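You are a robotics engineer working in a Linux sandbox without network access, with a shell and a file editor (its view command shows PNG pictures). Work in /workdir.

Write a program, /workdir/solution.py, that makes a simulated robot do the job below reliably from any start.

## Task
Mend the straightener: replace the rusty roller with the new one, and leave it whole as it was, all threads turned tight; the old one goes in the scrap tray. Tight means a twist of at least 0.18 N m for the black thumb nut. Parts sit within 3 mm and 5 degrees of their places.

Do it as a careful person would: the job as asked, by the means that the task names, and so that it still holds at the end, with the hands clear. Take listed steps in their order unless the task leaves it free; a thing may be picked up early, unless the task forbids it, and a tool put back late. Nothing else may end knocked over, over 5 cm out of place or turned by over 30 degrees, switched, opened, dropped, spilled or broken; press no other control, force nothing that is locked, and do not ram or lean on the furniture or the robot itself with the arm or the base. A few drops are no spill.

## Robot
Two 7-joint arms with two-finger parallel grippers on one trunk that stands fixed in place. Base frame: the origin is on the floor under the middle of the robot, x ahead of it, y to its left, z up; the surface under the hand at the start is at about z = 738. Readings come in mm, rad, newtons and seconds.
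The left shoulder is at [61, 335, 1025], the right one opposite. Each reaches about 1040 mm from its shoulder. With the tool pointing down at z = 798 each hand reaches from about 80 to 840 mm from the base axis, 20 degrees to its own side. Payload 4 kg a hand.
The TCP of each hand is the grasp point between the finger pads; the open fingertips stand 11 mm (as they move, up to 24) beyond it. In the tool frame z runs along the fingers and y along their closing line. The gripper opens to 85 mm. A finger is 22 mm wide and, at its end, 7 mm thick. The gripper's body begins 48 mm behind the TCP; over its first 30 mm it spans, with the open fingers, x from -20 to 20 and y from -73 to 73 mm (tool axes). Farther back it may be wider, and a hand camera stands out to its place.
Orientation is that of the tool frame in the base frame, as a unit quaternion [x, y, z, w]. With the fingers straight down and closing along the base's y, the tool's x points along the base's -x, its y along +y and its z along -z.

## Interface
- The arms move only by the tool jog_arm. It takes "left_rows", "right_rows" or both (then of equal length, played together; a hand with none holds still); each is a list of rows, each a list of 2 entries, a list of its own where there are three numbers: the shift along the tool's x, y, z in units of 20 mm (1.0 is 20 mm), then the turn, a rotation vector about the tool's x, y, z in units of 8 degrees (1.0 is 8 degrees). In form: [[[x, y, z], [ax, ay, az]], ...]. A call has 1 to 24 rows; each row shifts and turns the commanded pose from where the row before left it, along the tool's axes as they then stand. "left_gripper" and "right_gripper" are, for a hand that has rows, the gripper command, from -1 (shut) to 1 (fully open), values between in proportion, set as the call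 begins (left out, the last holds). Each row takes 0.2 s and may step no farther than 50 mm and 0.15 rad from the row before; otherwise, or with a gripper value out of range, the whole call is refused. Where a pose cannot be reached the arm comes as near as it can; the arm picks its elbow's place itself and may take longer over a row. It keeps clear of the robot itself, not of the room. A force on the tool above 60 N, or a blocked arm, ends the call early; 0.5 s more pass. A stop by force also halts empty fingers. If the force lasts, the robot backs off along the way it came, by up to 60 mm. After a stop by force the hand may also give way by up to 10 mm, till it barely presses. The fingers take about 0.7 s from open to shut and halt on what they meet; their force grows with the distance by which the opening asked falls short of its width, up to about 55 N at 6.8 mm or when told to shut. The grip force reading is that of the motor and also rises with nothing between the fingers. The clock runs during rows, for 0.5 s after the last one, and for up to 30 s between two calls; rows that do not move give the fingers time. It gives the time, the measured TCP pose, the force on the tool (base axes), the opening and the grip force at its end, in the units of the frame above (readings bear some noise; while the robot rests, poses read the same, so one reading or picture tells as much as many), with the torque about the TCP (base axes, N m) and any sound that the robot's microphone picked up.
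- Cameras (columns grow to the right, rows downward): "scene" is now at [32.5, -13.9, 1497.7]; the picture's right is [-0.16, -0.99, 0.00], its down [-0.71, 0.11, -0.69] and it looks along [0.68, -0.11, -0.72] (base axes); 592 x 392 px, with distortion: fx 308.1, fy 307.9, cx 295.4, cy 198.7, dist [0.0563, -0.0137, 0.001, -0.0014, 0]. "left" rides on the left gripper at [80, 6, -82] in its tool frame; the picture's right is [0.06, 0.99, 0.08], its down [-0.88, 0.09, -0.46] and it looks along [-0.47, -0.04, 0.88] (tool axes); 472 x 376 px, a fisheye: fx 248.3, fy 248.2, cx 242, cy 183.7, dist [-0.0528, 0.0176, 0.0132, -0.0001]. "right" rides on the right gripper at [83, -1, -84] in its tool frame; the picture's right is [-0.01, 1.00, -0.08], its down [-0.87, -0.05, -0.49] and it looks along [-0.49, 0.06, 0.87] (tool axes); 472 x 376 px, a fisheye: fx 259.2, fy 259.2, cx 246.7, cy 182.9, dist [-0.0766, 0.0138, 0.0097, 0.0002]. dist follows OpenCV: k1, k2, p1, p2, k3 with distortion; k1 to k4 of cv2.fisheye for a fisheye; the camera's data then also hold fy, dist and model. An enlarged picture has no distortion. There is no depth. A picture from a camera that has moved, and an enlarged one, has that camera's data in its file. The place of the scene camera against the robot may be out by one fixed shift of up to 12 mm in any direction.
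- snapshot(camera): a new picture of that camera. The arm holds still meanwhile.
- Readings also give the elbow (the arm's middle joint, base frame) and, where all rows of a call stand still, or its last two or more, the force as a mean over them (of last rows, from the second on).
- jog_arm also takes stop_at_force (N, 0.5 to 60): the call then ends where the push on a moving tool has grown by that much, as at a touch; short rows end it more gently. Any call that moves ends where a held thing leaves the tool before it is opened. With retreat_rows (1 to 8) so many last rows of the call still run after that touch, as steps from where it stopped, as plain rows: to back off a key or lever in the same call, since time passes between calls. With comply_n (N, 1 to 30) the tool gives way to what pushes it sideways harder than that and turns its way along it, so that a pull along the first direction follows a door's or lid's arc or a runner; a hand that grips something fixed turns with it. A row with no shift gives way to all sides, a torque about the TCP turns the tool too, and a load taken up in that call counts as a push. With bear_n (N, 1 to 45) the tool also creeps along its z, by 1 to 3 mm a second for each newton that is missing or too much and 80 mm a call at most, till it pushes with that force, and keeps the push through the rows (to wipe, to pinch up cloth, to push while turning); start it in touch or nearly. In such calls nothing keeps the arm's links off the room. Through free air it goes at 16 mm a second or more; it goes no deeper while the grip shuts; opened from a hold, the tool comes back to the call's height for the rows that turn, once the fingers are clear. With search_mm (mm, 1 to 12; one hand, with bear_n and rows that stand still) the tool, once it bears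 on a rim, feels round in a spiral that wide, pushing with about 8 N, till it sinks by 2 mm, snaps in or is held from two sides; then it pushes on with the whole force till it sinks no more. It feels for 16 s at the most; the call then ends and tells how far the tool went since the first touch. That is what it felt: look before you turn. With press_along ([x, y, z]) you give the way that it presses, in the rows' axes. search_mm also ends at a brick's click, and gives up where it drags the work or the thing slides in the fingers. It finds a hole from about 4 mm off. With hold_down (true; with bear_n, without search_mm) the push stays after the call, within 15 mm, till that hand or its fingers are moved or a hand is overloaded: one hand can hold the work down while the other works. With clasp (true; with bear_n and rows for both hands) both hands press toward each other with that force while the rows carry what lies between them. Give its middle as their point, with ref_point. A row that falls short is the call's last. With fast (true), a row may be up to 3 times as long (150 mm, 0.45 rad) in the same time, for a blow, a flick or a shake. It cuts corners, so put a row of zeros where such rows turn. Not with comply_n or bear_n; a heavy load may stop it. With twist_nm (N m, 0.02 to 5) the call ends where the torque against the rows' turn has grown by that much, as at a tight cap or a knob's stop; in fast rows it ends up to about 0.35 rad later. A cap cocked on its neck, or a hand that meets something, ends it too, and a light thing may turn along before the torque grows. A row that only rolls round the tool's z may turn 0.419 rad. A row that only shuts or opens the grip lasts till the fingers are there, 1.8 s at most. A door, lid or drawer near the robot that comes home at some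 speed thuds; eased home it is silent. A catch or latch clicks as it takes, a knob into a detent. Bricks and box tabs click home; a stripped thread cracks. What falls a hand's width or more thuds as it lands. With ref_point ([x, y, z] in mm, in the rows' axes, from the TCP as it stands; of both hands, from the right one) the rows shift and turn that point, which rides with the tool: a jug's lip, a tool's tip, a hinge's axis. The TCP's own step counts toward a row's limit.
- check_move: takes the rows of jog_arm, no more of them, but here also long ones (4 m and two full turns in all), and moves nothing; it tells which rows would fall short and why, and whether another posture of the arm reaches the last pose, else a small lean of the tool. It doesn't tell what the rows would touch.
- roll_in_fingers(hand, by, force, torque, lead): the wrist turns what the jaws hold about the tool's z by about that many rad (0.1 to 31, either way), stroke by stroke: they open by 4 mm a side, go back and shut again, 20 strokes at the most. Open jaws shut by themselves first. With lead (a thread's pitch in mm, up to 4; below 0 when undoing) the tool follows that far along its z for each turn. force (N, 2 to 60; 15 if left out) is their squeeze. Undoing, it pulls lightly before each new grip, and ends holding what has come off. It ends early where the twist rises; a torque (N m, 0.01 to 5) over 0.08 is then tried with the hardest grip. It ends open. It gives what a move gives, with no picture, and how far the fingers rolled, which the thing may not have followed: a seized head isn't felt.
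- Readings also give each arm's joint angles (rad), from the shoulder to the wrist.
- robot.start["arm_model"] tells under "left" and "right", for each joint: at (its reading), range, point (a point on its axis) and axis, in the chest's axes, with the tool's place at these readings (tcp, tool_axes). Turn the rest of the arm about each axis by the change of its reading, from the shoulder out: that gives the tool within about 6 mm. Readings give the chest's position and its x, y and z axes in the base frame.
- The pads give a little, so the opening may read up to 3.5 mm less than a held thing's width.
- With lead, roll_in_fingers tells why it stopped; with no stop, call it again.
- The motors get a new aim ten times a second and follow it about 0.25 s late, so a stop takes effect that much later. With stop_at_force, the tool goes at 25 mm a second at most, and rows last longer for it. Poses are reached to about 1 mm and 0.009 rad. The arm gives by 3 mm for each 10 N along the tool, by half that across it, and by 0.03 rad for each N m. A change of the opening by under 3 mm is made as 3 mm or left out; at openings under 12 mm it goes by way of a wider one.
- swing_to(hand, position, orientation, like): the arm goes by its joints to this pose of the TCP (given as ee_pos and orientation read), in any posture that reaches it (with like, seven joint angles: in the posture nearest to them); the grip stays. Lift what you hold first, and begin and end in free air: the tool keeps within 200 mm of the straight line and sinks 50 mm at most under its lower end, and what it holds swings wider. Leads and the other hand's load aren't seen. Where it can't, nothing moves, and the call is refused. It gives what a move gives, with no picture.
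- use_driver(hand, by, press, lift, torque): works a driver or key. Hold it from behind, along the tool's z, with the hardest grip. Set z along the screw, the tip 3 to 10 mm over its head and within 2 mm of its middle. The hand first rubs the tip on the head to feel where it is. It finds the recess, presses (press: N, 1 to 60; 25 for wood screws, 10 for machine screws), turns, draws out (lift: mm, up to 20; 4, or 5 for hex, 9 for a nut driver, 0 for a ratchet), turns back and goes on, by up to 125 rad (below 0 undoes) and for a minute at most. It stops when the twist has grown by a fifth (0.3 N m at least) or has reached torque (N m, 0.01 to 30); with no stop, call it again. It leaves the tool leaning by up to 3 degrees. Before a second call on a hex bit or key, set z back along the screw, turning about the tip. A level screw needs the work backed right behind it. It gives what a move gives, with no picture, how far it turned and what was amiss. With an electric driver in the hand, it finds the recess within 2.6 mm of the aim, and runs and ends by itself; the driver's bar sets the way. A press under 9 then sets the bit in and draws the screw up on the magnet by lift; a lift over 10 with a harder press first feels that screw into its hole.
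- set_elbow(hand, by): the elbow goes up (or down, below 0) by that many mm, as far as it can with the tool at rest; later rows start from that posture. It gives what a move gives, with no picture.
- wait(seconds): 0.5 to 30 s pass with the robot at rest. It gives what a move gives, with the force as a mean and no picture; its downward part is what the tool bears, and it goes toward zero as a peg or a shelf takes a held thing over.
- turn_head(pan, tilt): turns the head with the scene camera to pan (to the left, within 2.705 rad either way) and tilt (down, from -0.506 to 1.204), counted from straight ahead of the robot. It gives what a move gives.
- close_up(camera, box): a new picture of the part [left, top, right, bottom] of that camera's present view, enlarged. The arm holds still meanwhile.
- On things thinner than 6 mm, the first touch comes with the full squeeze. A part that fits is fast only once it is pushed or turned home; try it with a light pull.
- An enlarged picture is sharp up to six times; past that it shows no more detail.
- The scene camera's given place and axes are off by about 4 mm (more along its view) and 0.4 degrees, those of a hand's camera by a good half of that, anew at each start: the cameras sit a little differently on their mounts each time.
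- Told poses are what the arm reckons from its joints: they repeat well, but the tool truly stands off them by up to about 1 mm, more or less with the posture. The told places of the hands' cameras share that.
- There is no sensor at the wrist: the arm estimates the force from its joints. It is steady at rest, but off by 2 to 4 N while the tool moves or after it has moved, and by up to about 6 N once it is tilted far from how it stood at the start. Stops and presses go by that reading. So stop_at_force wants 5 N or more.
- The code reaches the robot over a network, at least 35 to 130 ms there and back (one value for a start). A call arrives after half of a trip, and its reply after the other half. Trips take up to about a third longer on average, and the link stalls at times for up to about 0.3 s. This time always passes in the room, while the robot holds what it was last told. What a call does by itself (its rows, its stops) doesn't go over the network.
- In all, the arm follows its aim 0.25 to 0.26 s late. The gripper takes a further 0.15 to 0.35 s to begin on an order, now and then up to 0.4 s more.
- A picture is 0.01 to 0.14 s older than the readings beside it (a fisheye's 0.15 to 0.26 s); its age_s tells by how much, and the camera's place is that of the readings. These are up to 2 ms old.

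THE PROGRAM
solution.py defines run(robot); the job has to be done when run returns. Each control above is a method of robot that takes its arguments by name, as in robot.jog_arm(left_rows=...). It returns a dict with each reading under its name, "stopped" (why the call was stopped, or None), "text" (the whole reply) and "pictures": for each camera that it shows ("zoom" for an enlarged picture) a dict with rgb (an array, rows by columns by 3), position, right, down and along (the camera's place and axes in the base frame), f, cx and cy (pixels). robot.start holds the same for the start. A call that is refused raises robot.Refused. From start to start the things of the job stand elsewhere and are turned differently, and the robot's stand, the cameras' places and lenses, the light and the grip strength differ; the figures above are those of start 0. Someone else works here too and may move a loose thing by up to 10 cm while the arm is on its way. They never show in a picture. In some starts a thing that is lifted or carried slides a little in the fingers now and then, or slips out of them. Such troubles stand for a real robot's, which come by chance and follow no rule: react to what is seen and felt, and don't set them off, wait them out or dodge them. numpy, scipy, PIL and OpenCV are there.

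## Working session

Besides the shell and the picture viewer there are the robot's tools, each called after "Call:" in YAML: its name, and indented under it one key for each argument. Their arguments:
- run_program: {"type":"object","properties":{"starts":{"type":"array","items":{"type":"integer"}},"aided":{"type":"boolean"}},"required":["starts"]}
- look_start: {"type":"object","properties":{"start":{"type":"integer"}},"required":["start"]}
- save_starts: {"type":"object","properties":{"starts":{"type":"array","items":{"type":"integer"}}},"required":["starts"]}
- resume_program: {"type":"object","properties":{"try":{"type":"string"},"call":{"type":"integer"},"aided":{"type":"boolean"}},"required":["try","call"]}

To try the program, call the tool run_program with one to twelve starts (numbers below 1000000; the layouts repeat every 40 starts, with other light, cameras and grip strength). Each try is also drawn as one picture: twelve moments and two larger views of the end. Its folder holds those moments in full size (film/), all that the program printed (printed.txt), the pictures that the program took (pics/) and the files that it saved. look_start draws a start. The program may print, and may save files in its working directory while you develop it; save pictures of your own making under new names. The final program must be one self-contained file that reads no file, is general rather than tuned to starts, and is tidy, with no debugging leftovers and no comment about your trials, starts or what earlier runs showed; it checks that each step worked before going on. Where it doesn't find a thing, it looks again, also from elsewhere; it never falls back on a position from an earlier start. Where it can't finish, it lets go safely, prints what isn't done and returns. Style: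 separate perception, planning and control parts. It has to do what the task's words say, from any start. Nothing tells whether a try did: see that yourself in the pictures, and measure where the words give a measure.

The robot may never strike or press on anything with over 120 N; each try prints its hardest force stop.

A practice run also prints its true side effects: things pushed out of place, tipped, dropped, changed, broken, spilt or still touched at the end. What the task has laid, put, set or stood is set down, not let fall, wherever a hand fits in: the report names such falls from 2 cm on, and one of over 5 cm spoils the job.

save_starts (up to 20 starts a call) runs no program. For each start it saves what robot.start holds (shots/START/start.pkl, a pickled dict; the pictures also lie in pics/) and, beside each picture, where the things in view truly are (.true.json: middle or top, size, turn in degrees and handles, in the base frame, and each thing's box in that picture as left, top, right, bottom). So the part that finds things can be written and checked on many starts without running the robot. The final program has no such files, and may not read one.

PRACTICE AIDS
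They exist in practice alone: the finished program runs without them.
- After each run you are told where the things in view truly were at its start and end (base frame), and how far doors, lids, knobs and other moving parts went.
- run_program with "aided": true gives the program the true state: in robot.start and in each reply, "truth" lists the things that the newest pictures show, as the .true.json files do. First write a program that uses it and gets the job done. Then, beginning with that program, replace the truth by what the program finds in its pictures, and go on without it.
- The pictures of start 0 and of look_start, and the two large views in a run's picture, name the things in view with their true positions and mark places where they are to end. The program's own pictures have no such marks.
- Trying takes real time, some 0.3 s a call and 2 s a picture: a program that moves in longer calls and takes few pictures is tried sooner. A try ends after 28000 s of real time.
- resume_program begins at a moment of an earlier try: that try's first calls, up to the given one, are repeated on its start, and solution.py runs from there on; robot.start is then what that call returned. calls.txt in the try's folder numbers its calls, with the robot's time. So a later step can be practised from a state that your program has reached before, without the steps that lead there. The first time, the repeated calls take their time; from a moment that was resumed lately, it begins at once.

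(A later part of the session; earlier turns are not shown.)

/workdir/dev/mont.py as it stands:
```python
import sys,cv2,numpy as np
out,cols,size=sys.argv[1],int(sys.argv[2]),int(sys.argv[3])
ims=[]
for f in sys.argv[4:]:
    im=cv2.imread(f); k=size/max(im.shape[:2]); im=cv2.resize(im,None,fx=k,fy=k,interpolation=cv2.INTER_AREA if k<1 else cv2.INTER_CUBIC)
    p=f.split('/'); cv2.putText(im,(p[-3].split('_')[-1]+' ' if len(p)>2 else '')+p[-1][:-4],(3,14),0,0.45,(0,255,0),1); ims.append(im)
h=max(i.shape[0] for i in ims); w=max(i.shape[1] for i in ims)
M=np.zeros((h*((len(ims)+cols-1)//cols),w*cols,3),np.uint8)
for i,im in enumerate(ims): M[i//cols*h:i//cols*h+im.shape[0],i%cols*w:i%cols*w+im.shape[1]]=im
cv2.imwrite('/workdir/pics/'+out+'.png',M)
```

View /workdir/runs/029_start1002/film.png

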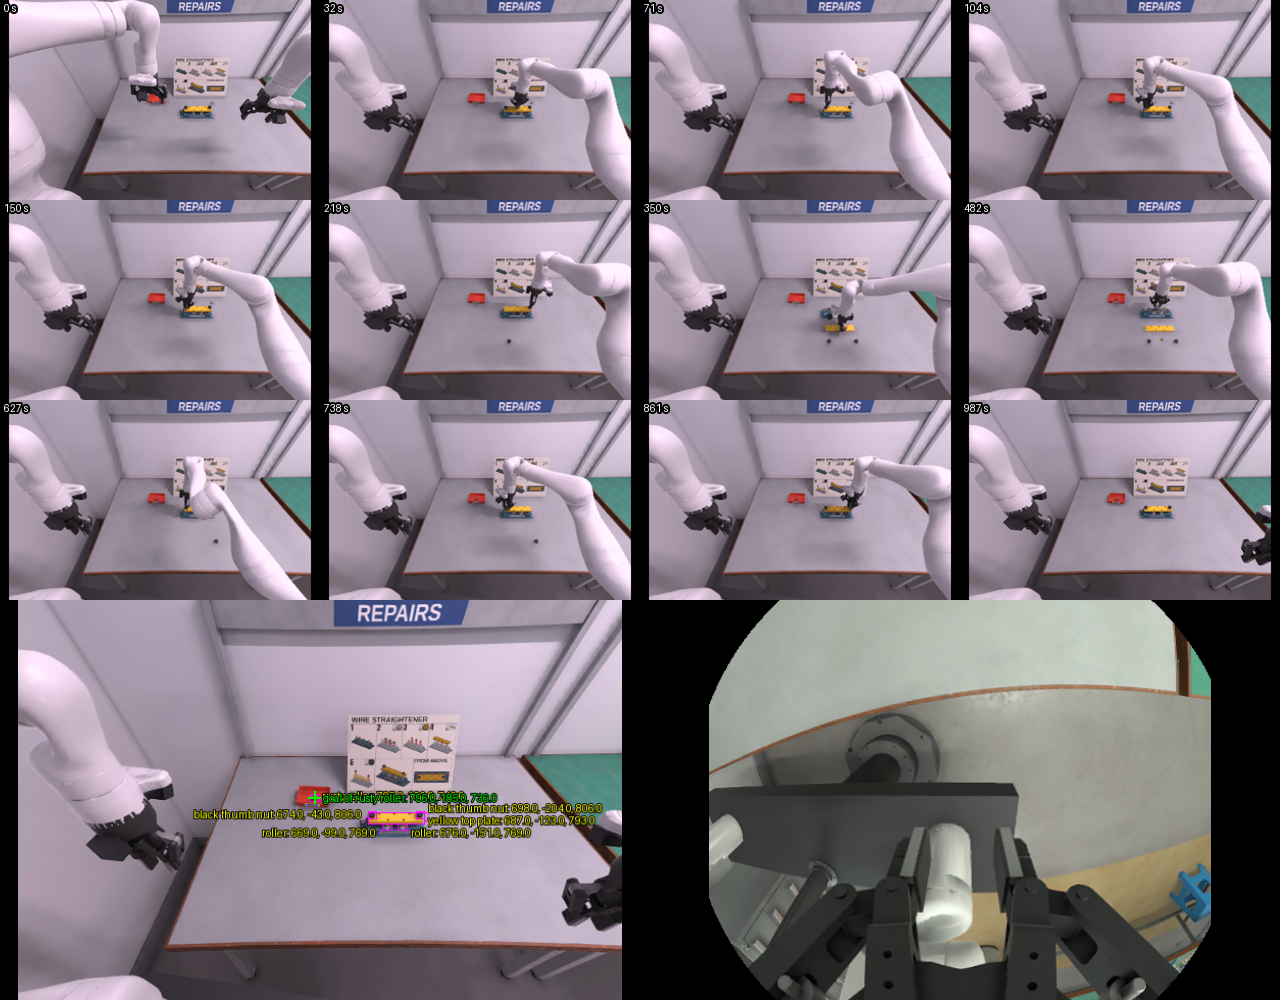

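```bash
cd /workdir && cat > dev/ends.py <<'E'
# ends.py RUN... : the last moment of each run, cropped round the work
import sys,glob,cv2,numpy as np
tiles=[]
for run in sys.argv[1:]:
    im=cv2.imread(sorted(glob.glob(run+'/film/*.png'))[-1]); b,g,r=np.moveaxis(im.astype(float),-1,0)
    n,lab,st,c=cv2.connectedComponentsWithStats(((r>120)&(g>0.6*r)&(g<1.05*r)&(b<0.45*g)).astype(np.uint8))
    x,y=c[1+st[1:,4].argmax()].astype(int) if n>1 else (300,220)
    t=cv2.resize(cv2.getRectSubPix(im,(250,140),(float(x-20),float(y+20))),None,fx=1.7,fy=1.7,interpolation=cv2.INTER_CUBIC)
    cv2.putText(t,run.split('start')[-1],(3,230),0,0.5,(0,255,0),1); tiles.append(t)
while len(tiles)%3: tiles.append(0*tiles[0])
cv2.imwrite('/workdir/pics/ends.png',np.vstack([np.hstack(tiles[i:i+3]) for i in range(0,len(tiles),3)]))
E
python dev/ends.py runs/029_*; dev/py dev/mont.py p1002 6 210 $(ls runs/029_start1002/pics/*zoom.png | sort -t/ -k4 -n | tail -21 | head -12) $(ls runs/029_start1001/pics/*zoom.png | sort -t/ -k4 -n | tail -19 | head -6) $(ls runs/029_start1003/pics/*zoom.png | sort -t/ -k4 -n | tail -19 | head -6); ls runs/029_start1006/pics/*zoom.png | xargs -n1 basename | sort -n | cut -d_ -f1 | tr '\n' ' '
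```

```text
008 017 021 025 030 034 037 041 048 054 058 061 065 197 202 285 296 302 316 327 336 344 349 355 359 368 372 378 382 387 392 397 403 412 415 421 425 435 438 444 448 586 589 592 598 603 695 699 
```

View /workdir/pics/ends.png

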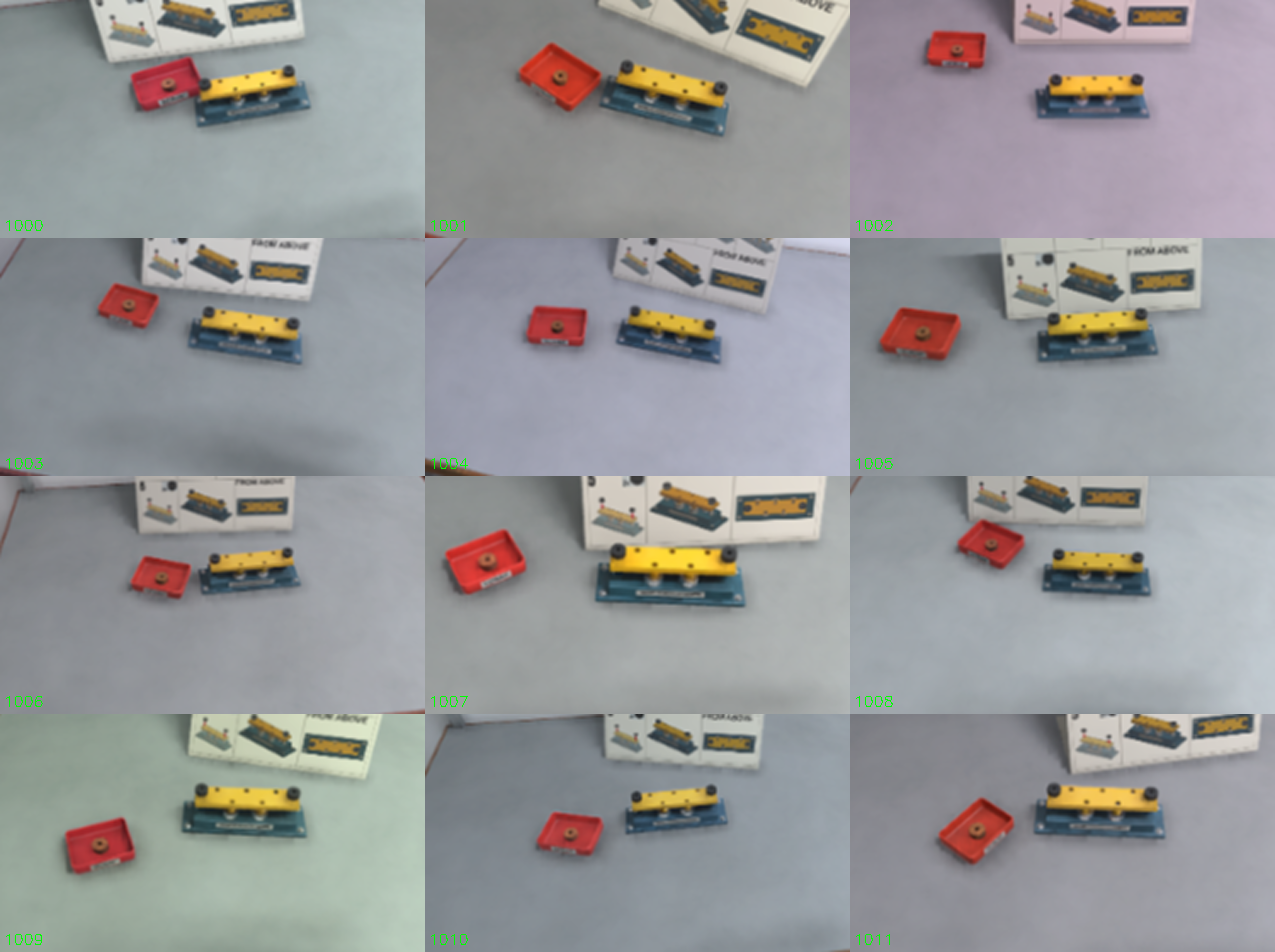

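View /workdir/pics/p1002.png

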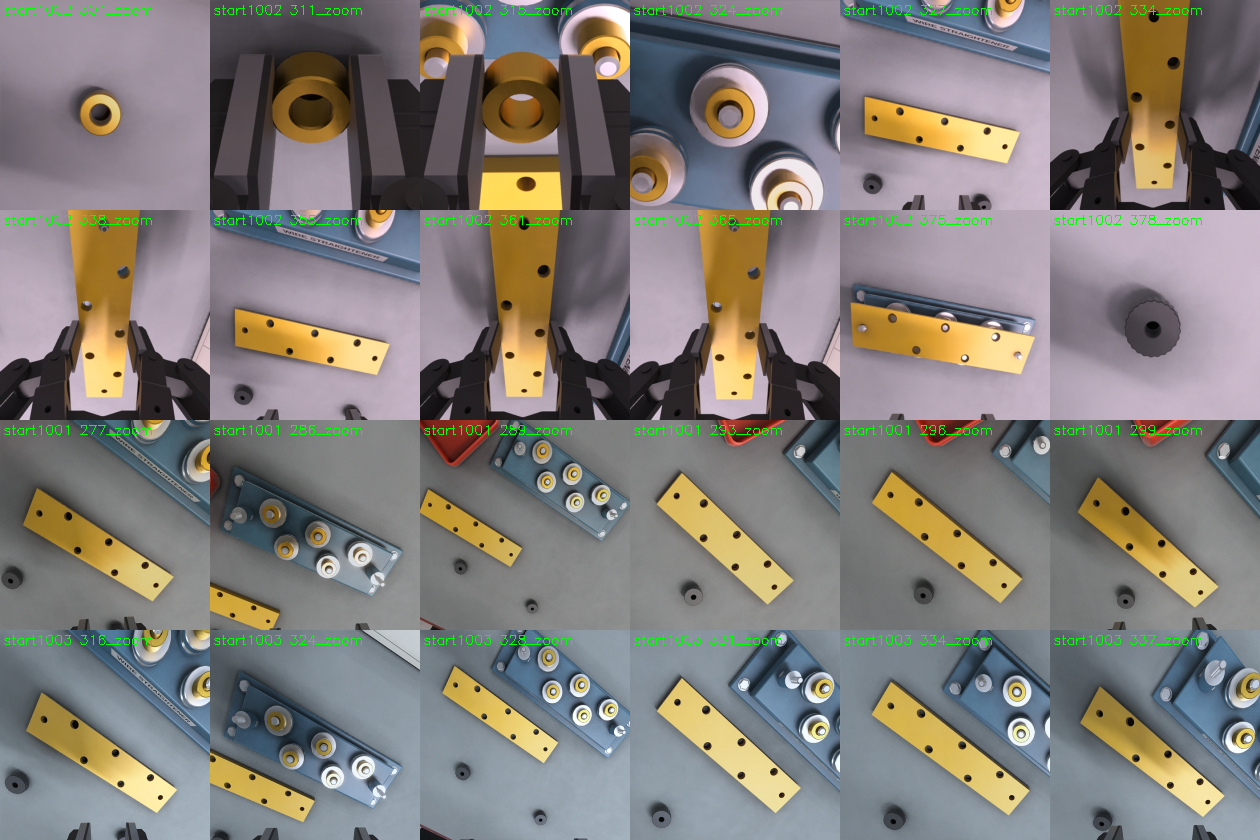

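Call:
run_program:
  starts: [1012,1013,1014,1015,1016,1017,1018,1019,1020,1021,1022,1023]

```text
start 1012: the program ran to its end; ended at 990 s after 504 calls; force stops 0; side effects: none; picture: runs/030_start1012/film.png
truly, at the start (base frame, mm): roller middle [688.0, -130.0, 777.0], turned -76.0 degrees; roller middle [580.0, -188.0, 745.0], turned -168.0 degrees; brass spacer middle [701.0, -183.0, 789.0], turned -76.0 degrees; yellow top plate middle [708.0, -153.0, 801.0], turned -76.0 degrees; black thumb nut middle [688.0, -71.0, 815.0], turned -76.0 degrees; black thumb nut middle [728.0, -234.0, 816.0], turned 145.0 degrees; rusty roller middle [701.0, -183.0, 777.0], turned -76.0 degrees; scrap top [629.0, 59.0, 742.0], turned -52.0 degrees; scrap tray middle [629.0, 59.0, 752.0], turned -52.0 degrees
truly, at the end (base frame, mm): roller middle [709.0, -97.0, 777.0], turned -76.0 degrees; roller middle [722.0, -150.0, 777.0], turned -76.0 degrees; roller middle [688.0, -130.0, 777.0], turned -76.0 degrees; brass spacer middle [688.0, -130.0, 789.0], turned -76.0 degrees; roller middle [700.0, -183.0, 777.0], turned -171.0 degrees; brass spacer middle [701.0, -183.0, 789.0], turned -76.0 degrees; yellow top plate middle [708.0, -153.0, 800.0], turned 103.0 degrees; black thumb nut middle [688.0, -71.0, 815.0], turned -114.0 degrees; black thumb nut middle [728.0, -234.0, 815.0], turned 87.0 degrees; rusty roller middle [631.0, 59.0, 749.0], turned -55.0 degrees; scrap top [629.0, 59.0, 742.0], turned -52.0 degrees
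While trying to take the top plate off: stopped in row 6 (right hand): the held thing left the tool; the commanded pose is now the measured one
The first thumb nut is down and tight with 0.42 N m.
While trying to screw the second thumb nut tight: stopped in row 14 (right hand): the held thing left the tool; the commanded pose is now the measured one
The second thumb nut is down and tight with 0.39 N m.
The straightener is mended.

start 1013: the program ran to its end; ended at 1074 s after 580 calls; force stops 0; side effects: none; picture: runs/030_start1013/film.png
truly, at the start (base frame, mm): roller middle [442.0, -250.0, 739.0], turned -175.0 degrees; roller middle [606.0, -95.0, 770.0], turned -92.0 degrees; roller middle [603.0, -149.0, 770.0], turned -92.0 degrees; yellow top plate middle [618.0, -123.0, 794.0], turned -92.0 degrees; black thumb nut middle [622.0, -40.0, 808.0], turned 172.0 degrees; black thumb nut middle [615.0, -206.0, 808.0], turned -92.0 degrees; scrap top [686.0, 201.0, 736.0], turned -117.0 degrees; scrap tray middle [686.0, 201.0, 747.0], turned -117.0 degrees
truly, at the end (base frame, mm): roller middle [633.0, -123.0, 770.0], turned 173.0 degrees; roller middle [630.0, -177.0, 770.0], turned -92.0 degrees; roller middle [606.0, -95.0, 770.0], turned -92.0 degrees; brass spacer middle [606.0, -95.0, 782.0], turned -92.0 degrees; roller middle [603.0, -149.0, 770.0], turned -92.0 degrees; brass spacer middle [603.0, -149.0, 782.0], turned -92.0 degrees; yellow top plate middle [618.0, -123.0, 794.0], turned -92.0 degrees; black thumb nut middle [622.0, -40.0, 808.0], turned -2.0 degrees; black thumb nut middle [615.0, -206.0, 808.0], turned -56.0 degrees; rusty roller middle [687.0, 206.0, 743.0], turned -9.0 degrees; scrap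 top [686.0, 201.0, 736.0], turned -117.0 degrees
While trying to put the spacer on: stopped in row 6 (right hand): the held thing left the tool; the commanded pose is now the measured one
The first thumb nut is down and tight with 0.39 N m.
The second thumb nut is down and tight with 0.39 N m.
The straightener is mended.

start 1014: the program ran to its end; ended at 881 s after 471 calls; force stops 0; side effects: none; picture: runs/030_start1014/film.png
truly, at the start (base frame, mm): roller middle [576.0, -422.0, 753.0], turned -154.0 degrees; roller middle [644.0, -136.0, 784.0], turned -99.0 degrees; roller middle [635.0, -190.0, 784.0], turned -99.0 degrees; yellow top plate middle [653.0, -165.0, 808.0], turned -99.0 degrees; black thumb nut middle [666.0, -83.0, 823.0], turned 40.0 degrees; black thumb nut middle [641.0, -247.0, 822.0], turned 85.0 degrees; scrap top [629.0, 187.0, 750.0], turned -74.0 degrees; scrap tray middle [629.0, 187.0, 760.0], turned -74.0 degrees
truly, at the end (base frame, mm): roller middle [667.0, -167.0, 784.0], turned -154.0 degrees; roller middle [659.0, -221.0, 784.0], turned -99.0 degrees; roller middle [644.0, -136.0, 784.0], turned -99.0 degrees; roller middle [635.0, -190.0, 784.0], turned -99.0 degrees; yellow top plate middle [653.0, -165.0, 808.0], turned -99.0 degrees; black thumb nut middle [666.0, -83.0, 822.0], turned 84.0 degrees; black thumb nut middle [641.0, -247.0, 822.0], turned -23.0 degrees; rusty roller middle [630.0, 190.0, 757.0], turned -18.0 degrees; scrap top [629.0, 187.0, 750.0], turned -74.0 degrees
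While trying to put the rusty roller in the scrap tray: the fingers met something on the way down
The first thumb nut is down and tight with 0.50 N m.
The second thumb nut is down and tight with 0.38 N m.
The straightener is mended.

start 1015: the program ran to its end; ended at 1119 s after 562 calls; force stops 0; side effects: none; picture: runs/030_start1015/film.png
truly, at the start (base frame, mm): roller middle [540.0, -86.0, 750.0], turned 21.0 degrees; roller middle [666.0, 4.0, 780.0], turned -84.0 degrees; brass spacer middle [666.0, 4.0, 792.0], turned -84.0 degrees; roller middle [671.0, -48.0, 780.0], turned -84.0 degrees; yellow top plate middle [682.0, -21.0, 803.0], turned -84.0 degrees; black thumb nut middle [674.0, 61.0, 818.0], turned 121.0 degrees; black thumb nut middle [691.0, -102.0, 817.0], turned -84.0 degrees; scrap top [727.0, 295.0, 746.0], turned -84.0 degrees
truly, at the end (base frame, mm): roller middle [696.0, -19.0, 780.0], turned 0.0 degrees; roller middle [701.0, -72.0, 780.0], turned -84.0 degrees; roller middle [666.0, 4.0, 780.0], turned -84.0 degrees; roller middle [671.0, -48.0, 780.0], turned -84.0 degrees; yellow top plate middle [682.0, -21.0, 803.0], turned -84.0 degrees; black thumb nut middle [674.0, 61.0, 817.0], turned -50.0 degrees; black thumb nut middle [691.0, -102.0, 817.0], turned -31.0 degrees; rusty roller middle [727.0, 295.0, 753.0], turned -7.0 degrees; scrap top [727.0, 295.0, 746.0], turned -84.0 degrees
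The first thumb nut is down and tight with 0.38 N m.
The second thumb nut is down and tight with 0.39 N m.
The straightener is mended.

start 1016: the program ran to its end; ended at 716 s after 380 calls; force stops 0; side effects: none; picture: runs/030_start1016/film.png
truly, at the start (base frame, mm): roller middle [772.0, -356.0, 739.0], turned 38.0 degrees; roller middle [608.0, -188.0, 771.0], turned -93.0 degrees; roller middle [605.0, -243.0, 771.0], turned -93.0 degrees; brass spacer middle [605.0, -243.0, 783.0], turned -93.0 degrees; yellow top plate middle [621.0, -216.0, 795.0], turned -93.0 degrees; black thumb nut middle [625.0, -131.0, 810.0], turned -74.0 degrees; black thumb nut middle [617.0, -301.0, 811.0], turned 34.0 degrees; scrap top [582.0, 59.0, 736.0], turned -86.0 degrees; scrap tray middle [582.0, 59.0, 746.0], turned -86.0 degrees
truly, at the end (base frame, mm): roller middle [638.0, -162.0, 771.0], turned 117.0 degrees; roller middle [632.0, -272.0, 771.0], turned -93.0 degrees; roller middle [608.0, -188.0, 771.0], turned -93.0 degrees; brass spacer middle [608.0, -188.0, 783.0], turned -93.0 degrees; roller middle [605.0, -243.0, 771.0], turned -93.0 degrees; brass spacer middle [605.0, -243.0, 783.0], turned -93.0 degrees; yellow top plate middle [621.0, -216.0, 795.0], turned -93.0 degrees; black thumb nut middle [625.0, -131.0, 809.0], turned 35.0 degrees; black thumb nut middle [617.0, -301.0, 809.0], turned -86.0 degrees; rusty roller middle [584.0, 60.0, 743.0], turned -132.0 degrees; scrap top [582.0, 59.0, 736.0], turned -86.0 degrees
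The first thumb nut is down and tight with 0.39 N m.
The second thumb nut is down and tight with 0.41 N m.
The straightener is mended.

start 1017: the program ran to its end; ended at 1131 s after 555 calls; force stops 0; side effects: none; picture: runs/030_start1017/film.png
truly, at the start (base frame, mm): roller middle [637.0, -56.0, 750.0], turned -85.0 degrees; roller middle [690.0, -45.0, 779.0], turned -77.0 degrees; roller middle [702.0, -96.0, 779.0], turned -77.0 degrees; yellow top plate middle [710.0, -67.0, 802.0], turned -77.0 degrees; black thumb nut middle [691.0, 11.0, 816.0], turned -176.0 degrees; black thumb nut middle [728.0, -145.0, 817.0], turned -45.0 degrees; scrap top [592.0, 158.0, 746.0], turned -81.0 degrees; scrap tray middle [592.0, 158.0, 757.0], turned -81.0 degrees
truly, at the end (base frame, mm): roller middle [723.0, -64.0, 779.0], turned -98.0 degrees; roller middle [735.0, -115.0, 779.0], turned -77.0 degrees; roller middle [690.0, -45.0, 779.0], turned -77.0 degrees; roller middle [702.0, -96.0, 779.0], turned -77.0 degrees; yellow top plate middle [709.0, -67.0, 802.0], turned -76.0 degrees; black thumb nut middle [691.0, 11.0, 816.0], turned -46.0 degrees; black thumb nut middle [728.0, -145.0, 816.0], turned 76.0 degrees; rusty roller middle [593.0, 159.0, 753.0], turned -46.0 degrees; scrap top [592.0, 158.0, 746.0], turned -81.0 degrees
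The first thumb nut is down and tight with 0.41 N m.
The second thumb nut is down and tight with 0.52 N m.
The straightener is mended.

start 1018: the program ran to its end; ended at 807 s after 420 calls; force stops 0; side effects: none; picture: runs/030_start1018/film.png
truly, at the start (base frame, mm): roller middle [614.0, -153.0, 754.0], turned 134.0 degrees; roller middle [577.0, -7.0, 784.0], turned -86.0 degrees; yellow top plate middle [589.0, 20.0, 807.0], turned -86.0 degrees; black thumb nut middle [584.0, 100.0, 821.0], turned -150.0 degrees; black thumb nut middle [594.0, -60.0, 821.0], turned 70.0 degrees; rusty roller middle [574.0, 45.0, 784.0], turned -86.0 degrees; scrap top [695.0, 267.0, 751.0], turned -44.0 degrees; leaflet middle [759.0, -80.0, 875.0], turned -85.0 degrees; scrap tray middle [695.0, 267.0, 761.0], turned -44.0 degrees
truly, at the end (base frame, mm): roller middle [606.0, -31.0, 784.0], turned -86.0 degrees; roller middle [574.0, 45.0, 784.0], turned 118.0 degrees; brass spacer middle [573.0, 45.0, 796.0], turned -92.0 degrees; roller middle [577.0, -7.0, 784.0], turned -86.0 degrees; brass spacer middle [577.0, -7.0, 796.0], turned -86.0 degrees; yellow top plate middle [590.0, 20.0, 807.0], turned -86.0 degrees; black thumb nut middle [584.0, 100.0, 820.0], turned -42.0 degrees; black thumb nut middle [594.0, -60.0, 820.0], turned -56.0 degrees; rusty roller middle [697.0, 270.0, 758.0], turned 13.0 degrees; scrap top [695.0, 267.0, 751.0], turned -44.0 degrees
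The first thumb nut is down and tight with 0.37 N m.
The second thumb nut is down and tight with 0.38 N m.
The straightener is mended.

start 1019: the program ran to its end; ended at 1067 s after 521 calls; force stops 0; side effects: none; picture: runs/030_start1019/film.png
truly, at the start (base frame, mm): roller middle [735.0, -117.0, 783.0], turned -98.0 degrees; roller middle [727.0, -176.0, 783.0], turned -98.0 degrees; roller middle [541.0, -426.0, 749.0], turned 114.0 degrees; brass spacer middle [700.0, -142.0, 797.0], turned -98.0 degrees; roller middle [692.0, -201.0, 783.0], turned -98.0 degrees; yellow top plate middle [712.0, -174.0, 809.0], turned -98.0 degrees; black thumb nut middle [724.0, -83.0, 827.0], turned -63.0 degrees; black thumb nut middle [699.0, -264.0, 826.0], turned -6.0 degrees; rusty roller middle [700.0, -142.0, 783.0], turned -98.0 degrees; scrap top [639.0, 95.0, 745.0], turned -119.0 degrees; scrap tray middle [639.0, 95.0, 755.0], turned -119.0 degrees
truly, at the end (base frame, mm): roller middle [735.0, -117.0, 783.0], turned -98.0 degrees; roller middle [727.0, -176.0, 783.0], turned -98.0 degrees; roller middle [719.0, -235.0, 783.0], turned -98.0 degrees; roller middle [700.0, -142.0, 783.0], turned 117.0 degrees; brass spacer middle [700.0, -142.0, 797.0], turned -81.0 degrees; roller middle [692.0, -201.0, 783.0], turned -98.0 degrees; brass spacer middle [692.0, -201.0, 797.0], turned -98.0 degrees; yellow top plate middle [712.0, -173.0, 809.0], turned -98.0 degrees; black thumb nut middle [724.0, -83.0, 825.0], turned -95.0 degrees; black thumb nut middle [699.0, -264.0, 825.0], turned -14.0 degrees; rusty roller middle [638.0, 96.0, 753.0], turned -63.0 degrees; scrap top [639.0, 95.0, 745.0], turned -119.0 degrees
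While trying to put the spacer on: the spacer is not in the fingers
The first thumb nut is down and tight with 0.39 N m.
The second thumb nut is down and tight with 0.41 N m.
The straightener is mended.

start 1020: the program ran to its end; ended at 853 s after 448 calls; force stops 0; side effects: none; picture: runs/030_start1020/film.png
truly, at the start (base frame, mm): roller middle [534.0, -225.0, 751.0], turned -147.0 degrees; roller middle [621.0, -79.0, 784.0], turned -99.0 degrees; brass spacer middle [621.0, -79.0, 797.0], turned -99.0 degrees; roller middle [612.0, -137.0, 784.0], turned -99.0 degrees; brass spacer middle [612.0, -137.0, 797.0], turned -99.0 degrees; yellow top plate middle [631.0, -110.0, 809.0], turned -99.0 degrees; black thumb nut middle [646.0, -23.0, 824.0], turned -99.0 degrees; black thumb nut middle [617.0, -198.0, 825.0], turned 47.0 degrees; scrap top [666.0, 192.0, 747.0], turned -85.0 degrees; scrap tray middle [666.0, 192.0, 757.0], turned -85.0 degrees; leaflet middle [823.0, -235.0, 868.0], turned -80.0 degrees
truly, at the end (base frame, mm): roller middle [646.0, -113.0, 784.0], turned -170.0 degrees; roller middle [636.0, -170.0, 784.0], turned -99.0 degrees; brass spacer middle [636.0, -170.0, 797.0], turned -99.0 degrees; roller middle [621.0, -79.0, 784.0], turned -99.0 degrees; brass spacer middle [621.0, -79.0, 797.0], turned -99.0 degrees; roller middle [612.0, -137.0, 784.0], turned -99.0 degrees; brass spacer middle [612.0, -137.0, 797.0], turned -99.0 degrees; yellow top plate middle [631.0, -110.0, 809.0], turned -99.0 degrees; black thumb nut middle [646.0, -23.0, 824.0], turned -81.0 degrees; black thumb nut middle [617.0, -198.0, 824.0], turned 63.0 degrees; rusty roller middle [667.0, 195.0, 755.0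], turned -7.0 degrees; scrap top [666.0, 192.0, 747.0], turned -85.0 degrees
The first thumb nut is down and tight with 0.42 N m.
The second thumb nut is down and tight with 0.39 N m.
The straightener is mended.

start 1021: the program ran to its end; ended at 1044 s after 545 calls; force stops 0; side effects: none; picture: runs/030_start1021/film.png
truly, at the start (base frame, mm): roller middle [578.0, -167.0, 742.0], turned -108.0 degrees; roller middle [674.0, 1.0, 775.0], turned -78.0 degrees; roller middle [685.0, -55.0, 775.0], turned -78.0 degrees; yellow top plate middle [694.0, -24.0, 799.0], turned -78.0 degrees; black thumb nut middle [676.0, 61.0, 814.0], turned -78.0 degrees; black thumb nut middle [711.0, -109.0, 814.0], turned -78.0 degrees; scrap top [559.0, 150.0, 739.0], turned -99.0 degrees; scrap tray middle [559.0, 150.0, 749.0], turned -99.0 degrees
truly, at the end (base frame, mm): roller middle [697.0, 34.0, 775.0], turned -41.0 degrees; roller middle [720.0, -76.0, 775.0], turned -78.0 degrees; roller middle [674.0, 1.0, 775.0], turned -78.0 degrees; roller middle [685.0, -55.0, 775.0], turned -78.0 degrees; yellow top plate middle [694.0, -24.0, 799.0], turned -78.0 degrees; black thumb nut middle [676.0, 61.0, 814.0], turned -48.0 degrees; black thumb nut middle [711.0, -109.0, 814.0], turned 103.0 degrees; rusty roller middle [560.0, 150.0, 746.0], turned -119.0 degrees; scrap top [559.0, 150.0, 739.0], turned -99.0 degrees
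The first thumb nut is down and tight with 0.38 N m.
The second thumb nut is down and tight with 0.37 N m.
The straightener is mended.

start 1022: the program ran to its end; ended at 1132 s after 517 calls; force stops 0; side effects: none; picture: runs/030_start1022/film.png
truly, at the start (base frame, mm): roller middle [669.0, -225.0, 754.0], turned 180.0 degrees; roller middle [662.0, -48.0, 786.0], turned -90.0 degrees; roller middle [661.0, -105.0, 786.0], turned -90.0 degrees; yellow top plate middle [676.0, -77.0, 811.0], turned -90.0 degrees; black thumb nut middle [677.0, 11.0, 826.0], turned -90.0 degrees; black thumb nut middle [676.0, -164.0, 827.0], turned -145.0 degrees; scrap top [635.0, 154.0, 750.0], turned -36.0 degrees; scrap tray middle [635.0, 154.0, 761.0], turned -36.0 degrees
truly, at the end (base frame, mm): roller middle [691.0, -77.0, 786.0], turned 107.0 degrees; roller middle [691.0, -133.0, 786.0], turned -90.0 degrees; roller middle [662.0, -48.0, 786.0], turned -90.0 degrees; roller middle [661.0, -105.0, 786.0], turned -90.0 degrees; yellow top plate middle [676.0, -77.0, 811.0], turned -90.0 degrees; black thumb nut middle [677.0, 11.0, 826.0], turned -106.0 degrees; black thumb nut middle [676.0, -164.0, 826.0], turned -84.0 degrees; rusty roller middle [636.0, 155.0, 758.0], turned -52.0 degrees; scrap top [635.0, 154.0, 750.0], turned -36.0 degrees
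The first thumb nut is down and tight with 0.38 N m.
The second thumb nut is down and tight with 0.38 N m.
The straightener is mended.

start 1023: the program ran to its end; ended at 1260 s after 590 calls; force stops 0; side effects: none; picture: runs/030_start1023/film.png
truly, at the start (base frame, mm): roller middle [618.0, -96.0, 740.0], turned 40.0 degrees; roller middle [700.0, -117.0, 774.0], turned -101.0 degrees; roller middle [689.0, -176.0, 774.0], turned -101.0 degrees; brass spacer middle [689.0, -176.0, 787.0], turned -101.0 degrees; yellow top plate middle [710.0, -149.0, 800.0], turned -101.0 degrees; black thumb nut middle [727.0, -60.0, 817.0], turned 134.0 degrees; black thumb nut middle [692.0, -239.0, 815.0], turned -101.0 degrees; scrap top [853.0, 89.0, 736.0], turned -123.0 degrees
truly, at the end (base frame, mm): roller middle [736.0, -93.0, 774.0], turned 86.0 degrees; roller middle [713.0, -211.0, 774.0], turned -101.0 degrees; roller middle [700.0, -117.0, 774.0], turned -101.0 degrees; roller middle [689.0, -176.0, 774.0], turned -101.0 degrees; brass spacer middle [689.0, -176.0, 787.0], turned -101.0 degrees; yellow top plate middle [710.0, -149.0, 800.0], turned -101.0 degrees; black thumb nut middle [727.0, -60.0, 815.0], turned 180.0 degrees; black thumb nut middle [692.0, -239.0, 815.0], turned -67.0 degrees; rusty roller middle [854.0, 89.0, 744.0], turned -85.0 degrees; scrap top [853.0, 89.0, 736.0], turned -123.0 degrees
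The first thumb nut is down and tight with 0.40 N m.
The second thumb nut is down and tight with 0.38 N m.
The straightener is mended.
```

```bash
cd /workdir && python dev/ends.py runs/030_*; dev/py dev/mont.py p1012 5 255 $(ls runs/030_start1012/pics/*zoom.png | sort -t/ -k4 -n | sed -n '1p;12,19p') $(ls runs/030_start1012/pics/*zoom.png | sort -t/ -k4 -n | sed -n '35p')
```

```text
(no output)
```

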